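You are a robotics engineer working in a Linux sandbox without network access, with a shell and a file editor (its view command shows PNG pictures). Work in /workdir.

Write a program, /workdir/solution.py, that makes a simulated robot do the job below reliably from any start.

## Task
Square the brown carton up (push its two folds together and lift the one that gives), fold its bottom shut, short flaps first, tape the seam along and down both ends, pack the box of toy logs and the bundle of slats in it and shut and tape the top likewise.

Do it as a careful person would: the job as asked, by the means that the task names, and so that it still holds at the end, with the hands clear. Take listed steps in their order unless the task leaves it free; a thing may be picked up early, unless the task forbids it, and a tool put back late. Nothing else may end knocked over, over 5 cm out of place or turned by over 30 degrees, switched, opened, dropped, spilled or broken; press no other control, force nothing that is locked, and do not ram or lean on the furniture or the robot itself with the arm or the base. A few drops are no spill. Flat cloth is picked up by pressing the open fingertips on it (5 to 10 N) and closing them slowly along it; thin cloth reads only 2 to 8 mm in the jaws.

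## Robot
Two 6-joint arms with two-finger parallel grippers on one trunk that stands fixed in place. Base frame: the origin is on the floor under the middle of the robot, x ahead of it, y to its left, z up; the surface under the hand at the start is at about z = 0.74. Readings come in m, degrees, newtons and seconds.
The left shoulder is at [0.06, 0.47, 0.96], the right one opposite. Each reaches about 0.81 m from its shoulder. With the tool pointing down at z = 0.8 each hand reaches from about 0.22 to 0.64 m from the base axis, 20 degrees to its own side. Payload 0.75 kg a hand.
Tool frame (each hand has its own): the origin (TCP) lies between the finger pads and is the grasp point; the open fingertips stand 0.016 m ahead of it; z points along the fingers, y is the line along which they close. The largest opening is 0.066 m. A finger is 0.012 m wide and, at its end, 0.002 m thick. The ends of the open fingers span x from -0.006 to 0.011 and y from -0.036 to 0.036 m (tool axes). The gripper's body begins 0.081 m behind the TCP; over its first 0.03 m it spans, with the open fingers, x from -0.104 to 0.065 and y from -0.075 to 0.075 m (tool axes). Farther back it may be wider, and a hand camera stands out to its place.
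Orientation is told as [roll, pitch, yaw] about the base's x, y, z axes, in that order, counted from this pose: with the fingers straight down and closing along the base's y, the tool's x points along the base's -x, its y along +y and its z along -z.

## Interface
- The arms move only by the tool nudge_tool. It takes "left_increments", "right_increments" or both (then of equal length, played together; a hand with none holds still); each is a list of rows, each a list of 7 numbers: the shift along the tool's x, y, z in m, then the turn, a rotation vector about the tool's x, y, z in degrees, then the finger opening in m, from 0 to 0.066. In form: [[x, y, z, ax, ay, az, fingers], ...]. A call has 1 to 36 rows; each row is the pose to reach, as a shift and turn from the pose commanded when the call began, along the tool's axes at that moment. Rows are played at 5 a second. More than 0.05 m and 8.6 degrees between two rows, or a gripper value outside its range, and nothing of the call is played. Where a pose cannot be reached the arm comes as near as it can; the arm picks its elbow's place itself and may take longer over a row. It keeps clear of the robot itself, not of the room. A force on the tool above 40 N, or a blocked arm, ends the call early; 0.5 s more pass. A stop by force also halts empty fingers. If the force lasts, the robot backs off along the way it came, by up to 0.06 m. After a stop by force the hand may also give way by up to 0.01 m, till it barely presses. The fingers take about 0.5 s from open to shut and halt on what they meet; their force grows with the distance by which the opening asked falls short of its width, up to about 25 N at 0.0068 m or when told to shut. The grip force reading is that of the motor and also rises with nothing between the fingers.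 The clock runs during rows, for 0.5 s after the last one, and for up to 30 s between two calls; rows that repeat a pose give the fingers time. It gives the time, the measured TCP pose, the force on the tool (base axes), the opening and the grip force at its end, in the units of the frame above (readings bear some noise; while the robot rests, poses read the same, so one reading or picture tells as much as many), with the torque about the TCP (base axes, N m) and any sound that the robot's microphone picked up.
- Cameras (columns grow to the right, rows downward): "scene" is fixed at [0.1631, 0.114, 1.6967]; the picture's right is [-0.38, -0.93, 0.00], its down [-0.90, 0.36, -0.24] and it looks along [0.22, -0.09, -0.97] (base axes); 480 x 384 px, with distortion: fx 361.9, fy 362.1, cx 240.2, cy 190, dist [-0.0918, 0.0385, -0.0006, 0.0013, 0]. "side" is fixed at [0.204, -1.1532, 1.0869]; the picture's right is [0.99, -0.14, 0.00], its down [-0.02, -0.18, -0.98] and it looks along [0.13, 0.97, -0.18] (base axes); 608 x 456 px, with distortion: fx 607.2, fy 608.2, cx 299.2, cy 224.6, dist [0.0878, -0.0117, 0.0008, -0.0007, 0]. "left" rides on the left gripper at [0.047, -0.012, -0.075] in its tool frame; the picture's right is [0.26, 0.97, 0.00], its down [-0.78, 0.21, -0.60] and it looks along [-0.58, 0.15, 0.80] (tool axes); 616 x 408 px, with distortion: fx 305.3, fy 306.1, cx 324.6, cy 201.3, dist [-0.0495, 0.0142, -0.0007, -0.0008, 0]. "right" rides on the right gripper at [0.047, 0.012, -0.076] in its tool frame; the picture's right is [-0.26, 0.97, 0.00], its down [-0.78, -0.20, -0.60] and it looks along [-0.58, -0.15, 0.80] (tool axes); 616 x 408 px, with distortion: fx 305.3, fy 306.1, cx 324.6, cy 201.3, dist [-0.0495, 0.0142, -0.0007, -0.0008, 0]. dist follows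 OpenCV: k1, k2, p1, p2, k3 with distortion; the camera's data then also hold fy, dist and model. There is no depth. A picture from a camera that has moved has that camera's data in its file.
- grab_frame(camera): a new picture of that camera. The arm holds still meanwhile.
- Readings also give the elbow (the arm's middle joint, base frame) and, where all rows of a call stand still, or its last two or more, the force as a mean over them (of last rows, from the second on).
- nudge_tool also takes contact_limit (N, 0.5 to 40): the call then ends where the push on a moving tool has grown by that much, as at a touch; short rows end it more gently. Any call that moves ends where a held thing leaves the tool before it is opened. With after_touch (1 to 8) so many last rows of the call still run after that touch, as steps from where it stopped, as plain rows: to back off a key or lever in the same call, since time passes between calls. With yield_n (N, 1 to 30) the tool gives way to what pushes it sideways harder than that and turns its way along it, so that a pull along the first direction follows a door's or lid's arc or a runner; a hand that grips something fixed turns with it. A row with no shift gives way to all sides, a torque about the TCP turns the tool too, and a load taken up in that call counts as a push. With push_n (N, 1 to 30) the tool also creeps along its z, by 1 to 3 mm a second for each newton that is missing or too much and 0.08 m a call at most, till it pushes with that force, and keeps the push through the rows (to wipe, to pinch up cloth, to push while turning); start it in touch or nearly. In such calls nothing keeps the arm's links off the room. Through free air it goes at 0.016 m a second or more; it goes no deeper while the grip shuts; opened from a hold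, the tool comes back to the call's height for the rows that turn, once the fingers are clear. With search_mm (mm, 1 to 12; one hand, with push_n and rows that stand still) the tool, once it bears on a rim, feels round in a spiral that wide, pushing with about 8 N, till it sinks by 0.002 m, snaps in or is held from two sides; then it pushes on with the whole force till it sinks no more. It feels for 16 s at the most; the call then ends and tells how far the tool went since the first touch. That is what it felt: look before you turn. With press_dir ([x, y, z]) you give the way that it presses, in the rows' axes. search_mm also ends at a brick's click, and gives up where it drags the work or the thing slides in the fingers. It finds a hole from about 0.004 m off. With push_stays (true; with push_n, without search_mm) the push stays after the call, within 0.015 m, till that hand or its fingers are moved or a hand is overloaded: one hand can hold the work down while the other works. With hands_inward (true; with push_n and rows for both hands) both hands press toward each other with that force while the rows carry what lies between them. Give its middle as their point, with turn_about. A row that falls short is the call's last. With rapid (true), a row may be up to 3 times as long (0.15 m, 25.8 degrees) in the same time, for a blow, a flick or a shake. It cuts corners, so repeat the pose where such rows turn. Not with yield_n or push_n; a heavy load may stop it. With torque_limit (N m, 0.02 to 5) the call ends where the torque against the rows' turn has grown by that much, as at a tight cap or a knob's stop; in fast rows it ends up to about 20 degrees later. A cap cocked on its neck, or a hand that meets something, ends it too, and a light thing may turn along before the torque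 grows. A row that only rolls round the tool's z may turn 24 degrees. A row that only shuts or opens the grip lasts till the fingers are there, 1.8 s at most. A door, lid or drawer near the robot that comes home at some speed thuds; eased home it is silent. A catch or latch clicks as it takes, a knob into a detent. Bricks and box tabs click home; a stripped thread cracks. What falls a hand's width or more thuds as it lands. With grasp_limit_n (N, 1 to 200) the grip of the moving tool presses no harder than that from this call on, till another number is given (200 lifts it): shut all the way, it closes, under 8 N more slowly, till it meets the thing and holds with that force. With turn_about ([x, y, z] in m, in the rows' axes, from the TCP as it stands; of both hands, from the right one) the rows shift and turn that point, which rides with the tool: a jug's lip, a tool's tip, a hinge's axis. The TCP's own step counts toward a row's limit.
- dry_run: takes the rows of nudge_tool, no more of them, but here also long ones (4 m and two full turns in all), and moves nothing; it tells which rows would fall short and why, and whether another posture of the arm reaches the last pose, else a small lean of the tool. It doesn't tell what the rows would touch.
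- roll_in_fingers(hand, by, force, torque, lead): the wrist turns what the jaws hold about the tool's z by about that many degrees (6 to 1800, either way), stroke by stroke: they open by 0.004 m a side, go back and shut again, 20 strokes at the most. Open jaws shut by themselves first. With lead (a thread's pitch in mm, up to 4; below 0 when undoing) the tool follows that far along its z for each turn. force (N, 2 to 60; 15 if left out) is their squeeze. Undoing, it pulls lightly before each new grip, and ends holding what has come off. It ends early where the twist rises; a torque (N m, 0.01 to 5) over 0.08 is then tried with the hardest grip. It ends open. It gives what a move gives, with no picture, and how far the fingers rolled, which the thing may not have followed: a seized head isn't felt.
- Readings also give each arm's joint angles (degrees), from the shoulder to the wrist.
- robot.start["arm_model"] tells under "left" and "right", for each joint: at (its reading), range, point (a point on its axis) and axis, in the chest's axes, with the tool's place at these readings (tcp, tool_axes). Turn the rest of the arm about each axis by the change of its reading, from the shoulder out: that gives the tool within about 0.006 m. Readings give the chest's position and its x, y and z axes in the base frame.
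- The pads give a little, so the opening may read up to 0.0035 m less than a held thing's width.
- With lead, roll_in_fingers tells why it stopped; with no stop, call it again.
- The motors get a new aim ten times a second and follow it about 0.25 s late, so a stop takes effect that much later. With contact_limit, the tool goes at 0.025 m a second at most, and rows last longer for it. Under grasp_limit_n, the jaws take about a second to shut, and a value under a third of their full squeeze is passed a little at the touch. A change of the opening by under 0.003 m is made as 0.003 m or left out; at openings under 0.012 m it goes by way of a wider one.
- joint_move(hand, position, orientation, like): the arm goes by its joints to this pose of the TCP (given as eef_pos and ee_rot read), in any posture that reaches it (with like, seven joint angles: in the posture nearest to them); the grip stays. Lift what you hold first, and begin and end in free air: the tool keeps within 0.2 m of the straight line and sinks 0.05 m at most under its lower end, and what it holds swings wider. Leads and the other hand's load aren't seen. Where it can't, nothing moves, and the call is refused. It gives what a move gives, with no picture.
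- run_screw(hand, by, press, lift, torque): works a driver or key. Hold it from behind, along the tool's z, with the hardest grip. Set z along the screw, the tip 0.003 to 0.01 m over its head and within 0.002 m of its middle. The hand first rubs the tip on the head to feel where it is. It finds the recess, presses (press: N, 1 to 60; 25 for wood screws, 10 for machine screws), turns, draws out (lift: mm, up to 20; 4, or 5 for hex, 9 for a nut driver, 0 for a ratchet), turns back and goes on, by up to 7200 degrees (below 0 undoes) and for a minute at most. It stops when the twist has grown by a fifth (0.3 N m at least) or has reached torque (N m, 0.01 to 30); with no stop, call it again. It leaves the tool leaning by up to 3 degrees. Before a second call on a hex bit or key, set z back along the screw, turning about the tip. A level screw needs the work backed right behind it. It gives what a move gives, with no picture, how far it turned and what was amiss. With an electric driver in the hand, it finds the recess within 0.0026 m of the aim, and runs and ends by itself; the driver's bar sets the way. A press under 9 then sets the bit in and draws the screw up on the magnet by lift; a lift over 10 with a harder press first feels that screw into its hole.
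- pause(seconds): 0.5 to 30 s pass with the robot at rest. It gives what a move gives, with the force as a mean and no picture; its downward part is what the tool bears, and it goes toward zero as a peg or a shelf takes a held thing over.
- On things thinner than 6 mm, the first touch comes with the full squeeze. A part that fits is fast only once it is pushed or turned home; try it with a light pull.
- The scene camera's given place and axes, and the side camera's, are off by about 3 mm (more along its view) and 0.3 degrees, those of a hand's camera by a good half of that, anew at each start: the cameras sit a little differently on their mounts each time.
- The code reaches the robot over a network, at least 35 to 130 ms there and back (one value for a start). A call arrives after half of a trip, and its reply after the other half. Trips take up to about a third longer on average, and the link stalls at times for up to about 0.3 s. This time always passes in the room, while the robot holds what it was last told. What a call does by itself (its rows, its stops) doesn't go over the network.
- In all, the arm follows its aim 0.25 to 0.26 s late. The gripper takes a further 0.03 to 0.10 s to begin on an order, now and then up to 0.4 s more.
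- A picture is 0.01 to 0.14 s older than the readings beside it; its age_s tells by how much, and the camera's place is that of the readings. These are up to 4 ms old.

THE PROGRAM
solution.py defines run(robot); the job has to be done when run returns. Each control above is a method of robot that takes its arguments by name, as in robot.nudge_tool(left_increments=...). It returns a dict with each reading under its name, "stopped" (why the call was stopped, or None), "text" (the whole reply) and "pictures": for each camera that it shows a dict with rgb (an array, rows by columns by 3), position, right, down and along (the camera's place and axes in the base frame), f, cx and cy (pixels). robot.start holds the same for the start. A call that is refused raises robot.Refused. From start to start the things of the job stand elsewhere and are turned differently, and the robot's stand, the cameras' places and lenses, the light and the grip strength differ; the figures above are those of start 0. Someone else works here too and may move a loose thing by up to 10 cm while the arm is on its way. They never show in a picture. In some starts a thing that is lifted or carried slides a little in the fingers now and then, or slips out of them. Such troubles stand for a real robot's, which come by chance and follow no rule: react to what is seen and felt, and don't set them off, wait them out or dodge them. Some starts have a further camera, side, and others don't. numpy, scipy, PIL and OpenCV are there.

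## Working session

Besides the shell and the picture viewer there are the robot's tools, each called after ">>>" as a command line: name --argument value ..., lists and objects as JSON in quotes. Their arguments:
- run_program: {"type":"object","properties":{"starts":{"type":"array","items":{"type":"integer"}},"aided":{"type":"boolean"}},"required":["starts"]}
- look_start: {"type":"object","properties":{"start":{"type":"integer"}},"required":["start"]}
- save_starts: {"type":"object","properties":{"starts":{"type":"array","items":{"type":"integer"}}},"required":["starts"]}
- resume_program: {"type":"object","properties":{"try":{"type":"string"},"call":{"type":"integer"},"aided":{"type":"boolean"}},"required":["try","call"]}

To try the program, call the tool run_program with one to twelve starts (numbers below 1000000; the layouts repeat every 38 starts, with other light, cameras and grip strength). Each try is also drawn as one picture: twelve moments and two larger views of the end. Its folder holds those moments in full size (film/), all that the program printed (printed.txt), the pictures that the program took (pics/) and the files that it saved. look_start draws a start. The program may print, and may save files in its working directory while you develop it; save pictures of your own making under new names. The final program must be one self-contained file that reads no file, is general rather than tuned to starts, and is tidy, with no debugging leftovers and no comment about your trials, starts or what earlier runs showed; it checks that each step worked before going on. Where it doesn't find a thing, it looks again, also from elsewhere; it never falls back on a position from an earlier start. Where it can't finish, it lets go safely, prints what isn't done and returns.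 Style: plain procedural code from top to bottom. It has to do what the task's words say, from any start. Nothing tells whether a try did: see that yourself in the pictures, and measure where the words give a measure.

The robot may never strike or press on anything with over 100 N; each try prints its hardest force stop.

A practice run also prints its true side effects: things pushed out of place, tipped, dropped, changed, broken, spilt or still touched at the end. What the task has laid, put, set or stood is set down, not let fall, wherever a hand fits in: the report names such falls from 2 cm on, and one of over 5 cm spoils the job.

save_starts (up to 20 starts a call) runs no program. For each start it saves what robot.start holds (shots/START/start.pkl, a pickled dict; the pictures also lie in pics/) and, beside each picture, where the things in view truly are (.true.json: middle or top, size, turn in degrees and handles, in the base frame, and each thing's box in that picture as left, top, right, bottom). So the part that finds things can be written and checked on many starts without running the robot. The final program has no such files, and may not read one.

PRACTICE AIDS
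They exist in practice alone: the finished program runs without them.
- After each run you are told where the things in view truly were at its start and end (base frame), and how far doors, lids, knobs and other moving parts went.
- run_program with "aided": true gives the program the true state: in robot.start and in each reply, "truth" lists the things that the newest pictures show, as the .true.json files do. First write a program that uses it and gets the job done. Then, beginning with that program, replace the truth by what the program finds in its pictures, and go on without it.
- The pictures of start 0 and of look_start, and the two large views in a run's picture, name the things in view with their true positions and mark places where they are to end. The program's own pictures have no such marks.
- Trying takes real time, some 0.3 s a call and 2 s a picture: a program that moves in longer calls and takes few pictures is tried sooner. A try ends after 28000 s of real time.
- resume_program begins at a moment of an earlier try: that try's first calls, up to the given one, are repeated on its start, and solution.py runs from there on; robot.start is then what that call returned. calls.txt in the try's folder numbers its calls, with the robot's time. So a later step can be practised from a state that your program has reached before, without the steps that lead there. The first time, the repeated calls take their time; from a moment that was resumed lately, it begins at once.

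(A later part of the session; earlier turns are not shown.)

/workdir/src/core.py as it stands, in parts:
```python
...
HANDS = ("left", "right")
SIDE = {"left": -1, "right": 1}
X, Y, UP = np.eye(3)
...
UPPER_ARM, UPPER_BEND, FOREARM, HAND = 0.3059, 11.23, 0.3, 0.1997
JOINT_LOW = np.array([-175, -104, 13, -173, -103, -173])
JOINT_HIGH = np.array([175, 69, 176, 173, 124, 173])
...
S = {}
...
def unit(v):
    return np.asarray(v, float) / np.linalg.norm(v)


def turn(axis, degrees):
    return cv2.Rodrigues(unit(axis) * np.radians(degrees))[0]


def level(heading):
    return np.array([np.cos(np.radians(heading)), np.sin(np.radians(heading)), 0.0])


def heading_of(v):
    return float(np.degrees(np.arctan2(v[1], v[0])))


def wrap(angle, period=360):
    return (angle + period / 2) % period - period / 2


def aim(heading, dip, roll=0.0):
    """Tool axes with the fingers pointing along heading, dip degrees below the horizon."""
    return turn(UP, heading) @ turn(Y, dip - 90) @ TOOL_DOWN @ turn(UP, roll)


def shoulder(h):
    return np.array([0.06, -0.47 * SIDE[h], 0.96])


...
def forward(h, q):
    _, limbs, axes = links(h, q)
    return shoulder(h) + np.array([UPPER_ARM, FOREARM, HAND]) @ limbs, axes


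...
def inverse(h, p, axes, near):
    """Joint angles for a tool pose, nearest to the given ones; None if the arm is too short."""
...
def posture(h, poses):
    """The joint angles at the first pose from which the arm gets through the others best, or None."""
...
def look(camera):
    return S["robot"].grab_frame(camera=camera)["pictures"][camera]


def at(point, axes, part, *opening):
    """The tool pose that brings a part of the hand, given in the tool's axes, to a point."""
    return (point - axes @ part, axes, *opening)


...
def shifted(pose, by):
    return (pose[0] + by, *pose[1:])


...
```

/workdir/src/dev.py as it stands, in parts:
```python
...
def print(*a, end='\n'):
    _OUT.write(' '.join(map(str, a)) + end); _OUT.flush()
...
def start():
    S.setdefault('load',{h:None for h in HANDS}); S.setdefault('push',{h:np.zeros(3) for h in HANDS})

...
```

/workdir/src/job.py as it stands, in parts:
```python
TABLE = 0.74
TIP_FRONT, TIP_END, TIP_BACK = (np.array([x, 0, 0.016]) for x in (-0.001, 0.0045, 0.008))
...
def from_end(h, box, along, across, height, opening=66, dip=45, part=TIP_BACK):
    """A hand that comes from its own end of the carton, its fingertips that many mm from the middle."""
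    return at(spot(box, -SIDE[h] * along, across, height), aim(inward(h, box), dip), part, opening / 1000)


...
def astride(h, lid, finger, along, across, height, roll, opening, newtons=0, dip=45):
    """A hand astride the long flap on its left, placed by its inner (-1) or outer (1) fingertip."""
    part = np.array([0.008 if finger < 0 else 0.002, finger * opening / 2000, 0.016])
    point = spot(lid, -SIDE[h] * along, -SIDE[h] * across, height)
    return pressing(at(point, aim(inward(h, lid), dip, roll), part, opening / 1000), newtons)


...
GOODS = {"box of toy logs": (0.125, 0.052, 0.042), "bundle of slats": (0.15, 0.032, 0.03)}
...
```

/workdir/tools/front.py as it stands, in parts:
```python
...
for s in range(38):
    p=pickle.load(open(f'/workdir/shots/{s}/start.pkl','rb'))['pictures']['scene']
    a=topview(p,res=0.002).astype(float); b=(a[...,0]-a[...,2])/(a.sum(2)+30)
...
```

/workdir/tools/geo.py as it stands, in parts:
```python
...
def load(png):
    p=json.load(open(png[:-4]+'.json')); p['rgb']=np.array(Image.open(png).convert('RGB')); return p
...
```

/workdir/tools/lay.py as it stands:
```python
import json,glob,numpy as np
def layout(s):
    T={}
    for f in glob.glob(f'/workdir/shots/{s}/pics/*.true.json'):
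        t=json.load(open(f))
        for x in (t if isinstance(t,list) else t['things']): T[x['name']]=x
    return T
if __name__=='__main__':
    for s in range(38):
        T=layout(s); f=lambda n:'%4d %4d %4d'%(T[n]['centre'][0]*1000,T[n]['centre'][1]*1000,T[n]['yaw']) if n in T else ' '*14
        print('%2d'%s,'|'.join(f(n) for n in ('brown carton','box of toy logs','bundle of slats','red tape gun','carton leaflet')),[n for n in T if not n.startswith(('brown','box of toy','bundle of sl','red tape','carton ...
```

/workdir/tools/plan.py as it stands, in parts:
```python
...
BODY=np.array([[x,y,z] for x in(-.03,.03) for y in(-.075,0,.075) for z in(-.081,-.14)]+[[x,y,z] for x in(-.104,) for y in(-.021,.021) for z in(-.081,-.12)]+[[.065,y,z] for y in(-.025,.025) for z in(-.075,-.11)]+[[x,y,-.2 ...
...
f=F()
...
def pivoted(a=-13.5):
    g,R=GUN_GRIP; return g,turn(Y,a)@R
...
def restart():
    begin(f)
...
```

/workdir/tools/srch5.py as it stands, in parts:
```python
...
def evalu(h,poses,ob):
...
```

```bash
cd /workdir/tools; cat > design.py <<'E'
from plan import *
import collections
print(collections.Counter((c,p['model'],p['rgb'].shape) for s in range(38) for c,p in pickle.load(open(f'/workdir/shots/{s}/start.pkl','rb'))['pictures'].items() if c!='side'))
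restart(); rng=np.random.default_rng(0)
CAMP={'left':np.array([0.047,-0.012,-0.075]),'right':np.array([0.047,0.012,-0.076])}
c=np.array([0.70,-0.08,0.87]); e=unit([0.6,0,1]); P=np.array([c+Y*a+e*b for a in np.linspace(-.15,.15,5) for b in np.linspace(-.11,.11,4)])
def pose(h,x,y,z,roll):
    v=c-np.array([x,y,z]); return np.array([x,y,z]),aim(heading_of(v),-np.degrees(np.arcsin(unit(v)[2])),roll)@turn(Y,20)
def obs(h,q,x):
    p,R=forward(h,q+x[:6]); cp=p+R@(CAMP[h]+x[6:9]*1e-3); R=R@Rot.from_rotvec(x[9:12],degrees=True).as_matrix()
    a=unit([-.58,-.15*SIDE[h],.8]); u=unit(np.cross(a,X)); B=R@np.array([u,np.cross(a,u),a]).T
    Q=Rot.from_rotvec(x[15:18],degrees=True).apply(P-c)+c+x[12:15]*1e-3
    d=(Q-cp)@B; return 305*d[:,:2]/d[:,2:]
def jac(f,n): f0=f(np.zeros(n)); return np.array([(f(np.eye(n)[i]*1e-3)-f0).ravel()/1e-3 for i in range(n)]).T
C={}
for h in HANDS:
    C[h]=[]
    while len(C[h])<500:
        w=(rng.choice([.30,.34,.38,.42]),rng.choice([.12,.18,.24,.30,.36]) if h=='left' else -rng.choice([.16,.22,.28,.34,.40]),rng.choice([.92,.98,1.04,1.10,1.16]),rng.choice(range(-90,91,30)))
        p,R=pose(h,*w); q=inverse(h,p,R,np.array([30,10,80,0,80,30.]))
        if q is None or np.minimum(q-JOINT_LOW,JOINT_HIGH-q).min()<20 or abs(q[4])<18 or np.linalg.norm(p-HAND*R[:,2]-shoulder(h))>.56: continue
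        pts=p+BODY@R.T
        if np.maximum(pts[:,0]-0.2,pts[:,2]-0.83).min()<.05 or pts[:,2].min()<.86: continue
        uv=obs(h,q,np.zeros(18)); ok=np.repeat(np.abs(uv).max(1)<190,2)
        J=jac(lambda x:obs(h,q,x),18)[ok]/0.8; k=HANDS.index(h); F_=np.zeros((len(J),30)); F_[:,12*k:12*k+12]=J[:,:12]; F_[:,24:]=J[:,12:]
        C[h].append((w,q,F_.T@F_))
prior=np.diag(1/np.array(([1,.25,.3,3,1,1.7]+[1.7]*3+[.17]*3)*2+[50]*3+[5]*3)**2)
lid=(np.array([.362,-.13,.87]),132); S['gun']=pivoted(); W=np.zeros((30,30))
for h in HANDS:
    ps=[astride(h,lid,-1,89,32,0,r,66) for r in (0,90)]+[from_end(h,(np.array([.43,-.05,.74]),90),120,0,0,55,70)]
    for p in ps:
        q=posture(h,[p]); J=jac(lambda x:forward(h,q+x)[0]*1000,6); k=12*HANDS.index(h); W[k:k+6,k:k+6]+=J.T@J/6
def cost(sel): return np.sqrt(np.trace(W@np.linalg.inv(prior+sum(C[h][i][2] for h in HANDS for i in sel[h]))))
print('prior',cost({h:[] for h in HANDS}))
for K in (3,4,5):
    sel={h:list(range(K)) for h in HANDS}
    for it in range(3):
        for h in HANDS:
            for j in range(K):
                sel[h][j]=min(range(500),key=lambda i:cost({**sel,h:sel[h][:j]+[i]+sel[h][j+1:]}))
    print(K,round(cost(sel),2))
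    for h in HANDS: print('  ',[(tuple(map(float,C[h][i][0])),C[h][i][1].round().astype(int).tolist()) for i in sel[h]])
E
time python3 design.py
```

```text
Counter({('scene', 'radial', (384, 480, 3)): 38, ('right', 'radial', (408, 616, 3)): 38, ('left', 'radial', (408, 616, 3)): 38})
prior 12.415282273858354
3 1.56
   [((0.34, 0.3, 0.98, 0.0), [16, -26, 150, -92, -26, 75]), ((0.42, 0.36, 0.92, -60.0), [-14, 20, 127, 82, 77, -83]), ((0.3, 0.12, 1.16, 90.0), [79, -2, 92, -58, 78, -20])]
   [((0.3, -0.16, 1.16, -60.0), [74, 0, 83, -47, 92, 7]), ((0.3, -0.4, 1.1, 30.0), [-18, -40, 129, 47, 75, -39]), ((0.38, -0.28, 0.98, -60.0), [46, -14, 146, -111, 32, 63])]
4 0.95
   [((0.42, 0.12, 1.16, 0.0), [46, 11, 61, -5, 78, 10]), ((0.34, 0.18, 0.92, -60.0), [39, 7, 150, -18, -52, 71]), ((0.3, 0.36, 1.04, -90.0), [-22, -24, 148, 77, 82, -27]), ((0.34, 0.24, 1.04, 90.0), [58, -23, 145, -103, 36, 22])]
   [((0.42, -0.16, 1.16, 0.0), [46, 11, 60, -12, 87, 28]), ((0.3, -0.4, 1.04, 90.0), [-33, -27, 148, 74, 84, -24]), ((0.34, -0.28, 0.98, 60.0), [19, -22, 154, -63, -30, 113]), ((0.34, -0.34, 1.04, -90.0), [40, -40, 154, -95, 24, 7])]
5 0.69
   [((0.38, 0.36, 1.04, 90.0), [2, -30, 151, -70, -32, -39]), ((0.34, 0.18, 0.92, -60.0), [39, 7, 150, -18, -52, 71]), ((0.42, 0.12, 1.16, 0.0), [46, 11, 61, -5, 78, 10]), ((0.42, 0.18, 0.92, 60.0), [48, 14, 136, -148, 46, 100]), ((0.3, 0.36, 0.98, -90.0), [-24, -8, 155, 83, 83, -53])]
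   [((0.42, -0.16, 1.16, 0.0), [46, 11, 60, -12, 87, 28]), ((0.3, -0.4, 0.98, 60.0), [-32, -21, 155, 75, 75, -66]), ((0.34, -0.22, 0.92, 30.0), [51, -2, 152, 28, -38, 18]), ((0.42, -0.28, 0.98, -90.0), [39, -6, 145, -140, 38, 58]), ((0.3, -0.22, 1.1, -90.0), [77, -16, 120, -66, 75, -2])]
real	0m3.420s
user	0m3.565s
sys	0m0.040s
```

```bash
cd /workdir; sed -n '/pic 53/,/find shut/p' runs/066_start23/log.txt | cut -c1-200; python3 - <<'E'
import pickle,numpy as np
for x in pickle.load(open('/workdir/runs/066_start23/log.pkl','rb')):
    if 54<=x['n']<=62 and 'time_s' in x['reply']: print(x['n'],x['name'],len(x['kw'].get('right_increments',[])),round(x['reply']['time_s'],1),x['S']['joints']['right'].round(),(x['S']['goal']['right']-x['S']['offset']['right']).round())
E
```

```text
  pic 53 shut bt=4 lw=92 | C[ 355 -132  856] y138
#55 t106 | r [400 -418 1021] e[0 2 1] a0.1 F[11 1 1] w65.7
#56 t108 | r [412 -414 956] e[3 -1 -2] a0.9 F[9 1 1] w65.7
#57 t112 | r [409 -412 759] e[-1 0 1] a0.2 F[-6 -1 6] w65.7
#58 t114 | r [410 -412 758] e[0 0 0] a0.2 F[-5 -1 6] w21.8
#59 t117 | r [410 -413 858] e[0 0 0] a0.9 F[2 -2 -4] w21.8
#60 t119 | r [410 -414 1058] e[0 -1 0] a0.5 F[2  0 -10] w21.8
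  find shut bt=3 ft=1 lw=92 | C[ 354 -132  856] y138
55 nudge_tool 6 106.3 [ -2.  12.  87.  22. 103. -49.] [ -3.  12.  87.  22. 103. -49.]
56 joint_move 0 108.5 [  11.  -15.  133.   -7.   26. -162.] [  11.  -16.  134.   -7.   26. -163.]
57 nudge_tool 15 112.3 [  11.   22.  144. -165.   20.   -3.] [  11.   23.  144. -165.   20.   -3.]
58 nudge_tool 4 114.0 [  11.   23.  144. -165.   20.   -3.] [  11.   23.  144. -165.   20.   -3.]
59 nudge_tool 9 116.8 [ 12.  -0. 143. -71.   4. -98.] [  11.   -0.  143.  -57.    4. -112.]
60 nudge_tool 8 119.2 [  11.  -22.  119.   -4.   46. -167.] [  11.  -22.  119.   -3.   46. -168.]
62 joint_move 0 123.6 [ -1.  18.  73.  59.  67. -45.] [ -1.  16.  74.  59.  67. -45.]
```

```bash
cd /workdir/tools; cat > pick.py <<'E'
from srch5 import *
box=(np.array([0.367,-0.09,0.74]),116)
def cart(p):
    d=(p-box[0])@turn(UP,box[1]); z=d[:,2]
    return np.max([np.abs(d[:,0])-0.111,np.abs(d[:,1])-0.075-0.3*np.clip(z-0.092,0,0.07),z-0.165],0)
for s in range(38):
    T=layout(s); o=f'{s:2d}'
    for name,floor in (('box of toy logs',0.748),('bundle of slats',0.79)):
        point,heading=np.array(T[name]['centre']),T[name]['yaw']; height=GOODS[name][2]; rest=(floor-TABLE+height)*1000-14
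        way_in=[from_end("left",box,along,0,z,0,59,TIP_END) for along,z in ((110,215),(30,205),(-24,140),(-24,rest))]
        grip=np.array([point[0],point[1],TABLE+height-0.014]); rs=[]
        for flip in (0,180):
            hold=at(grip+level(heading+flip)*0.004,aim(heading+flip,59),TIP_END)
            lifted=(hold[0]+UP*0.15-0.04*unit(hold[0]-shoulder("left")),hold[1])
            r=evalu('left',[lifted,shifted(hold,UP*.05),hold,shifted(hold,UP*.05),lifted],{'c':cart})
            if r:
                ok=posture('left',[lifted,hold,lifted,*way_in]) is not None
                rs.append('h%4d room%3d span%3d ob%3d %s'%(wrap(heading+flip),r[1]['room'],r[1]['span'],r[1]['ob'],'+' if ok else '-'))
        o+=' | '+' ; '.join(rs).ljust(34)
    print(o)
E
python3 pick.py | awk '{print}' | sed 's/  */ /g'
```

```text
 0 | h 74 room 30 span143 ob 24 + ; h-106 room 42 span241 ob 98 + | h -6 room 26 span130 ob 78 + 
 1 | h -25 room 42 span241 ob 42 + ; h 155 room 9 span 51 ob -2 + | h -3 room 20 span 89 ob 34 + 
 2 | h 2 room 41 span235 ob 87 + ; h-178 room 16 span 64 ob 92 + | h 0 room 26 span128 ob 55 + 
 3 | h 106 room 9 span 72 ob-13 + ; h -74 room 44 span261 ob 52 + | h 20 room 14 span 60 ob 71 + 
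 4 | h-147 room 19 span 77 ob 40 + ; h 33 room 27 span125 ob-16 + | 
 5 | h 108 room 7 span 79 ob -6 + ; h -72 room 45 span271 ob 60 + | h -12 room 33 span183 ob 37 + 
 6 | h-152 room 32 span162 ob 69 + ; h 28 room 39 span216 ob 65 + | h 24 room 20 span 89 ob 93 + 
 7 | h 112 room 6 span 64 ob-12 + ; h -68 room 44 span258 ob 50 + | h -79 room 19 span 84 ob 72 + 
 8 | h 2 room 16 span 60 ob108 + | 
 9 | h 0 room 45 span267 ob106 + ; h-180 room 16 span100 ob 87 + | h 3 room 35 span196 ob 34 + ; h-177 room 10 span 44 ob 57 +
10 | h-151 room 22 span 96 ob 66 + ; h 29 room 33 span164 ob 19 + | h 6 room 14 span 59 ob 88 + 
11 | h 167 room 18 span 72 ob -8 + ; h -13 room 41 span233 ob 45 + | h -60 room 25 span124 ob 43 + 
12 | h 113 room 2 span 93 ob 10 + ; h -67 room 46 span288 ob 76 + | h 18 room 11 span 46 ob 87 + 
13 | h -18 room 38 span210 ob 26 + ; h 162 room 8 span 29 ob 3 + | h 24 room 8 span 34 ob 69 + 
14 | h 156 room 13 span 50 ob-27 + ; h -24 room 41 span228 ob 24 + | h -13 room 22 span104 ob 62 + 
15 | h 173 room 16 span 97 ob 50 + ; h -7 room 45 span264 ob 88 + | h -4 room 25 span125 ob 91 + 
16 | h 64 room 23 span100 ob-11 + ; h-116 room 33 span168 ob 45 + | h -4 room 23 span112 ob 67 + 
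17 | h 147 room 5 span 64 ob-16 + ; h -33 room 44 span260 ob 49 + | h -29 room 30 span162 ob 45 + 
18 | h -19 room 44 span262 ob 68 + ; h 161 room 12 span 82 ob 13 + | h 30 room 19 span 87 ob 20 + 
19 | h 75 room 22 span 93 ob-16 + ; h-105 room 39 span212 ob 46 + | h -25 room 29 span153 ob 15 + 
20 | h 10 room 37 span196 ob 40 + ; h-170 room 16 span 61 ob 65 + | h 0 room 28 span145 ob 99 + 
21 | h 106 room 8 span 80 ob -6 + ; h -74 room 45 span268 ob 59 + | h -7 room 24 span117 ob 3 + 
22 | h 23 room 30 span146 ob-10 + ; h-157 room 20 span 84 ob 9 + | h -1 room 20 span 89 ob 56 + 
23 | h 15 room 44 span257 ob 94 + ; h-165 room 28 span157 ob 78 + | h 15 room 29 span149 ob 41 + 
24 | h 1 room 40 span227 ob 46 + ; h-179 room 25 span109 ob 11 + | h 0 room 21 span 96 ob 37 + 
25 | h 14 room 35 span183 ob 15 + ; h-166 room 24 span105 ob 8 + | h 17 room 24 span113 ob 32 + 
26 | h-119 room 32 span162 ob 53 + ; h 61 room 25 span109 ob -4 + | h -42 room 23 span110 ob 74 + 
27 | h -17 room 38 span208 ob 30 + ; h 163 room 6 span 24 ob 7 + | h 17 room 13 span 54 ob 63 + 
28 | h 5 room 34 span173 ob -2 + ; h-175 room 13 span 49 ob 3 + | 
29 | h -80 room 35 span186 ob118 + ; h 100 room 16 span 63 ob 74 + | h -83 room 9 span 37 ob 96 + 
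30 | h -84 room 43 span299 ob151 + ; h 96 room 19 span166 ob 66 + | h -57 room 33 span180 ob112 + 
31 | h 0 room 38 span207 ob 27 + ; h-180 room 18 span 71 ob 12 + | h 6 room 25 span121 ob 33 + 
32 | h 109 room 10 span 35 ob -9 + ; h -71 room 39 span219 ob 35 + | h -20 room 19 span 84 ob 59 + 
33 | h -23 room 33 span168 ob -5 + | 
34 | h 7 room 40 span227 ob 51 + ; h-173 room 26 span116 ob 24 + | h 35 room 17 span 73 ob 10 + ; h-145 room 0 span 12 ob 67 +
35 | h -59 room 40 span224 ob 37 + ; h 121 room 7 span 28 ob -9 - | 
36 | h -43 room 44 span299 ob126 + | h -27 room 32 span173 ob132 + 
37 | h 106 room 9 span 32 ob-27 + ; h -74 room 39 span215 ob 22 + | h 33 room 13 span 53 ob 16 + 
```

```bash
cd /workdir; ls; ls src exp tools; wc -l src/*.py; cat src/parts; cat src/core.py
```

```text
exp
pics
runs
shots
solution.py
src
start0
tools
v
exp:
e1.py
e10.py
e11.py
e12.py
e13.py
e14.py
e15.py
e16.py
e17.py
e18.py
e19.py
e2.py
e20.py
e21.py
e22.py
e23.py
e24.py
e25.py
e26.py
e27.py
e28.py
e29.py
e3.py
e30.py
e31.py
e32.py
e33.py
e34.py
e35.py
e36.py
e4.py
e5.py
e6.py
e7.py
e8.py
e9.py
f1.py
f2.py
f3.py
f4.py
f5.py
f6.py
f7.py
g1.py
g2.py
g3.py
g4.py
g5.py
g6.py
g7.py
h1.py

src:
core.py
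core_old.py
dev.py
dev_old.py
job.py
parts

tools:
build.py
cal.pkl
design.py
fake.py
fk.py
front.json
front.py
geo.py
goods.py
kin.py
lay.py
leaf.py
leaf2.py
leaf3.py
leafref.png
lg.sh
load.py
mont.py
o1.py
pick.py
place.py
plan.py
reach1.py
reach2.py
servo.py
servo2.py
servo3.py
servo4.py
show.py
srch.py
srch10.py
srch11.py
srch2.py
srch3.py
srch4.py
srch5.py
srch6.py
srch7.py
srch8.py
srch9.py
stiff.py
stiff2.py
tab.py
top.py
  296 src/core.py
  252 src/core_old.py
  131 src/dev.py
  133 src/dev_old.py
  274 src/job.py
 1086 total
src/core.py src/job.py
import numpy as np
import cv2
from scipy.spatial.transform import Rotation as Rot

HANDS = ("left", "right")
SIDE = {"left": -1, "right": 1}
X, Y, UP = np.eye(3)
TOOL_DOWN = np.diag([-1.0, 1.0, -1.0])
TOOL_IN_WRIST = np.array([[0.0, 0.0, 1.0], [0.0, 1.0, 0.0], [-1.0, 0.0, 0.0]])
UPPER_ARM, UPPER_BEND, FOREARM, HAND = 0.3059, 11.23, 0.3, 0.1997
JOINT_LOW = np.array([-175, -104, 13, -173, -103, -173])
JOINT_HIGH = np.array([175, 69, 176, 173, 124, 173])
OPEN = 0.066
SLACK = np.array([0.17, 0.3, 0.48, 0.15, 0.27, 0.2])
SAG = np.array([[0, 0, 0], [1.055, 0.754, 0.181], [0, 0.401, 0.035], [0, 0, 0.545], [0, 0, 0.29], [0, 0, 0]])
LOAD_SAG = np.array([0, 1.15, 0.5, 3.5, 2.3, 3.0])
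SOFTNESS = np.array([0.26, 0.3, 0.18, 0.7, 0.2, 3.0])
S = {}


class Unfinished(Exception):
    pass


def unit(v):
    return np.asarray(v, float) / np.linalg.norm(v)


def turn(axis, degrees):
    return cv2.Rodrigues(unit(axis) * np.radians(degrees))[0]


def level(heading):
    return np.array([np.cos(np.radians(heading)), np.sin(np.radians(heading)), 0.0])


def heading_of(v):
    return float(np.degrees(np.arctan2(v[1], v[0])))


def wrap(angle, period=360):
    return (angle + period / 2) % period - period / 2


def aim(heading, dip, roll=0.0):
    """Tool axes with the fingers pointing along heading, dip degrees below the horizon."""
    return turn(UP, heading) @ turn(Y, dip - 90) @ TOOL_DOWN @ turn(UP, roll)


def shoulder(h):
    return np.array([0.06, -0.47 * SIDE[h], 0.96])


def links(h, q):
    """The axes of the six joints, the directions of upper arm, forearm and hand, and the tool's axes."""
    s = SIDE[h]
    waist = turn(UP, s * q[0])
    fore = waist @ turn(Y, q[1] + q[2] - 90) @ turn(X, s * q[3])
    hand = fore @ turn(Y, q[4]) @ turn(X, s * q[5])
    joints = np.array([s * UP, waist[:, 1], waist[:, 1], s * fore[:, 0], fore[:, 1], s * hand[:, 0]])
    return joints, np.array([waist @ turn(Y, q[1] + UPPER_BEND) @ UP, fore[:, 0], hand[:, 0]]), hand @ TOOL_IN_WRIST


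def forward(h, q):
    _, limbs, axes = links(h, q)
    return shoulder(h) + np.array([UPPER_ARM, FOREARM, HAND]) @ limbs, axes


def sag(h, q):
    """By how many degrees each joint gives under the weight of the arm and of what the hand carries."""
    joints, limbs, axes = links(h, q)
    levers = SAG @ limbs
    if S["load"][h] is not None:
        from_wrist = HAND * limbs[2] + axes @ S["load"][h]
        from_elbow = from_wrist + FOREARM * limbs[1]
        from_shoulder = from_elbow + UPPER_ARM * limbs[0]
        levers += LOAD_SAG[:, None] * np.array([from_shoulder] * 2 + [from_elbow] + [from_wrist] * 3)
    return np.sum(joints * np.cross(UP, levers), axis=1)


def strain(h, q, push):
    """By how many degrees each joint has to be led on for the tool to push with the given force."""
    joints, limbs, _ = links(h, q)
    levers = np.cumsum((np.array([[UPPER_ARM], [FOREARM], [HAND]]) * limbs)[::-1], axis=0)[[2, 2, 1, 0, 0, 0]]
    return SOFTNESS * np.sum(joints * np.cross(levers, push), axis=1)


def inverse(h, p, axes, near):
    """Joint angles for a tool pose, nearest to the given ones; None if the arm is too short."""
    s = SIDE[h]
    w = p - HAND * axes[:, 2] - shoulder(h)
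    d = np.linalg.norm(w)
    if d >= UPPER_ARM + FOREARM:
        return None
    lift = np.degrees(np.arcsin(w[2] / d) + np.arccos((UPPER_ARM ** 2 + d * d - FOREARM ** 2) / (2 * UPPER_ARM * d)))
    bend = np.degrees(np.arccos((UPPER_ARM ** 2 + FOREARM ** 2 - d * d) / (2 * UPPER_ARM * FOREARM)))
    arm = [s * heading_of(w), 90 - lift - UPPER_BEND, 180 - bend + UPPER_BEND]
    m = (turn(UP, s * arm[0]) @ turn(Y, arm[1] + arm[2] - 90)).T @ axes @ TOOL_IN_WRIST.T
    a, b, c = np.degrees([np.arctan2(m[1, 0], -m[2, 0]), np.arccos(np.clip(m[0, 0], -1, 1)), np.arctan2(m[0, 1], m[0, 2])])
    ways = [np.array(arm + [s * a, b, s * c]), np.array(arm + [s * a + 180, -b, s * c + 180])]
    return min((near + wrap(q - near) for q in ways), key=lambda q: np.abs(q - near).sum())


def note(reply):
    """Keeps a reply's readings, with the tool poses corrected by the joints' offsets."""
    for h in HANDS:
        if h + "_eef_pos" in reply:
            axes = Rot.from_euler("xyz", reply[h + "_ee_rot"], degrees=True).as_matrix() @ TOOL_DOWN
            S["read"][h] = (np.array(reply[h + "_eef_pos"]), axes)
            S["joints"][h] = np.delete(reply[h + "_joint angles"], 2)
            S["at"][h] = true_pose(h, S["read"][h], S["joints"][h], S["offset"][h])
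            S["force"][h] = np.array(reply[h + "_ft_force"])
            S["moment"][h] = np.array(reply[h + "_moment"])
            S["width"][h] = reply[h + "_gripper_width"]
    return reply


def true_pose(h, read, joints, offset):
    (p0, r0), (p1, r1) = forward(h, joints), forward(h, joints + offset)
    return read[0] + p1 - p0, r1 @ r0.T @ read[1]


def begin(robot):
    S.update(robot=robot, read={}, at={}, joints={}, force={}, moment={}, width={},
             offset={h: np.zeros(6) for h in HANDS}, lead={h: np.zeros(6) for h in HANDS},
             grip={h: OPEN for h in HANDS}, push={h: np.zeros(3) for h in HANDS}, load={h: None for h in HANDS})
    note(robot.start)
    S["sent"] = dict(S["read"])
    S["goal"] = dict(S["joints"])
    S["cmd"] = dict(S["at"])


def set_offsets(h, offset):
    S["goal"][h] = S["goal"][h] + offset - S["offset"][h]
    S["offset"][h] = np.array(offset, float)
    S["cmd"][h] = forward(h, S["goal"][h])
    S["at"][h] = true_pose(h, S["read"][h], S["joints"][h], S["offset"][h])


def between(a, b, t):
    swing = Rot.from_matrix(a[1].T @ b[1]).as_rotvec()
    return (a[0] + (b[0] - a[0]) * t, a[1] @ Rot.from_rotvec(swing * t).as_matrix(),
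            *(u + (v - u) * t for u, v in zip(a[2:], b[2:])))


def gap(a, b):
    return np.linalg.norm(b[0] - a[0]), np.degrees(Rot.from_matrix(a[1].T @ b[1]).magnitude())


def within(h, q):
    return q is not None and np.all(JOINT_LOW < q - S["offset"][h]) and np.all(q - S["offset"][h] < JOINT_HIGH)


def plan_rows(h, poses):
    """Turns true poses into rows of (joints, lead against the joints' friction, pose to send, opening)."""
    q, lead, rows = S["goal"][h], S["lead"][h], []
    for p, axes, grip, push in poses:
        new = inverse(h, p, axes, q)
        if not within(h, new):
            raise Unfinished(f"the {h} hand can't reach {np.round(p, 3)} {new}")
        give = sag(h, new)
        slack = SLACK + np.eye(6)[1] * 0.6 * abs(give[1])
        lead = np.clip(lead + 8 * (new - q), -slack, slack)
        q = new
        rows.append((q, lead, forward(h, q - S["offset"][h] - give + lead + strain(h, q, push)), grip, push))
    return rows


def play(rows, **options):
    """Plays planned rows and keeps track of where the command lies afterwards."""
    for k in range(0, len(next(iter(rows.values()))), 36):
        part = {h: r[k:k + 36] for h, r in rows.items()}
        args = {}
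        for h, r in part.items():
            p0, r0 = S["sent"][h]
            args[h + "_increments"] = [
                [*map(float, r0.T @ (p - p0)), *map(float, Rot.from_matrix(r0.T @ axes).as_rotvec(degrees=True)),
                 float(np.clip(grip, 0, OPEN))] for _, _, (p, axes), grip, _ in r]
        reply = note(S["robot"].nudge_tool(**args, **options))
        short = any("out of reach" in key for key in reply)
        for h, r in part.items():
            if reply["stopped"] or short:
                S["goal"][h], S["lead"][h], S["sent"][h] = S["joints"][h] + S["offset"][h], np.zeros(6), S["read"][h]
                S["push"][h] = np.zeros(3)
            else:
                S["goal"][h], S["lead"][h], S["sent"][h], S["grip"][h], S["push"][h] = r[-1]
            S["cmd"][h] = forward(h, S["goal"][h])
            S["goal"][h] = inverse(h, *S["cmd"][h], S["joints"][h] + S["offset"][h])
        if reply["stopped"] or short:
            break
    return reply


def move(left=None, right=None, step=0.03, swing=7.0, **options):
    """Takes one or both hands along straight lines through (position, axes[, opening[, push]]) poses."""
    paths = {h: [p] if isinstance(p, tuple) else list(p) for h, p in zip(HANDS, (left, right)) if p is not None}
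    last = {h: (*S["cmd"][h], S["grip"][h], S["push"][h]) for h in paths}
    poses = {h: [] for h in paths}
    for k in range(max(map(len, paths.values()))):
        goal = {}
        for h, path in paths.items():
            w = path[min(k, len(path) - 1)]
            w = (*w, None, np.zeros(3)) if len(w) == 2 else (*w, np.zeros(3))[:4]
            goal[h] = tuple(old if new is None else np.asarray(new, float) for old, new in zip(last[h], w))
        n = max(int(max(np.divide(gap(last[h], goal[h]), (step, swing)).max(),
                        np.linalg.norm(goal[h][3] - last[h][3]) / 8) - 1e-6) + 1 for h in paths)
        for h in paths:
            poses[h] += [between(last[h], goal[h], (i + 1) / n) for i in range(n)]
        last = goal
    rows = {h: plan_rows(h, poses[h]) for h in paths}
    for h in rows:
        sent = [S["sent"][h]] + [row[2] for row in rows[h]]
        if step > 0.002 and any(d > 0.048 or a > 8.4 for d, a in map(gap, sent, sent[1:])):
            return move(left, right, 0.7 * step, 0.7 * swing, **options)
    return play(rows, **options)


def settle(left=None, right=None, tolerance=0.002, tries=3):
    """Corrects the command until the readings show the hands at the given poses."""
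    goals = {h: g for h, g in zip(HANDS, (left, right)) if g is not None}
    for _ in range(tries):
        fix = {}
        for h, g in goals.items():
            d, a = gap(S["at"][h], g)
            if d > tolerance or a > 1.5:
                fix[h] = (S["cmd"][h][0] + 0.9 * (g[0] - S["at"][h][0]), g[1] @ S["at"][h][1].T @ S["cmd"][h][1])
        if not fix:
            break
        move(**fix)


def follow(h, q, poses):
    """The joint angles along a path begun in posture q, or None where it leaves the arm's range."""
    way, last = [q], poses[0]
    for pose in poses[1:]:
        d, a = gap(last, pose)
        n = int(max(d / 0.02, a / 6)) + 1
        for i in range(n):
            way.append(inverse(h, *between(last[:2], pose[:2], (i + 1) / n), way[-1]))
            if not within(h, way[-1]):
                return None
        last = pose
    return np.array(way)


def posture(h, poses):
    """The joint angles at the first pose from which the arm gets through the others best, or None."""
    q = inverse(h, *poses[0][:2], np.zeros(6))
    best = None
    if q is not None:
        for start in (q, wrap(q * [1, 1, 1, 1, -1, 1] + [0, 0, 0, 180, 0, 180])):
            way = follow(h, start, poses) if within(h, start) else None
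            if way is not None:
                room = min((way - JOINT_LOW)[:, 3:].min(), (JOINT_HIGH - way)[:, 3:].min(), 25)
                cost = np.abs(start - S["goal"][h]).max() - 8 * room
                if best is None or cost < best[0]:
                    best = (cost, start)


def jump(h, *poses):
    """Takes a hand by its joints to the first pose, in a posture that suits the ones to follow."""
    p, axes = poses[0][:2]
    q = posture(h, poses)
    if q is None:
        raise Unfinished(f"the {h} hand can't reach {np.round(p, 3)} and go on from there")
    sent = forward(h, q - S["offset"][h] - sag(h, q))
    note(S["robot"].joint_move(hand=h, position=sent[0].tolist(), like=np.insert(q, 2, 0).tolist(),
                               orientation=Rot.from_matrix(sent[1] @ TOOL_DOWN).as_euler("xyz", degrees=True).tolist()))
    S["sent"][h], S["cmd"][h], S["goal"][h], S["lead"][h] = sent, (p, axes), q, np.zeros(6)


def look(camera):
    return S["robot"].grab_frame(camera=camera)["pictures"][camera]


def at(point, axes, part, *opening):
    """The tool pose that brings a part of the hand, given in the tool's axes, to a point."""
    return (point - axes @ part, axes, *opening)


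def where(h, part):
    return S["at"][h][0] + S["at"][h][1] @ part


def shifted(pose, by):
    return (pose[0] + by, *pose[1:])


def pressing(pose, newtons):
    return (*pose[:3], -UP * newtons)


def both(path, **options):
    """Moves both hands along the path that a function gives for each."""
    return move(**{h: path(h) for h in HANDS}, **options)
```

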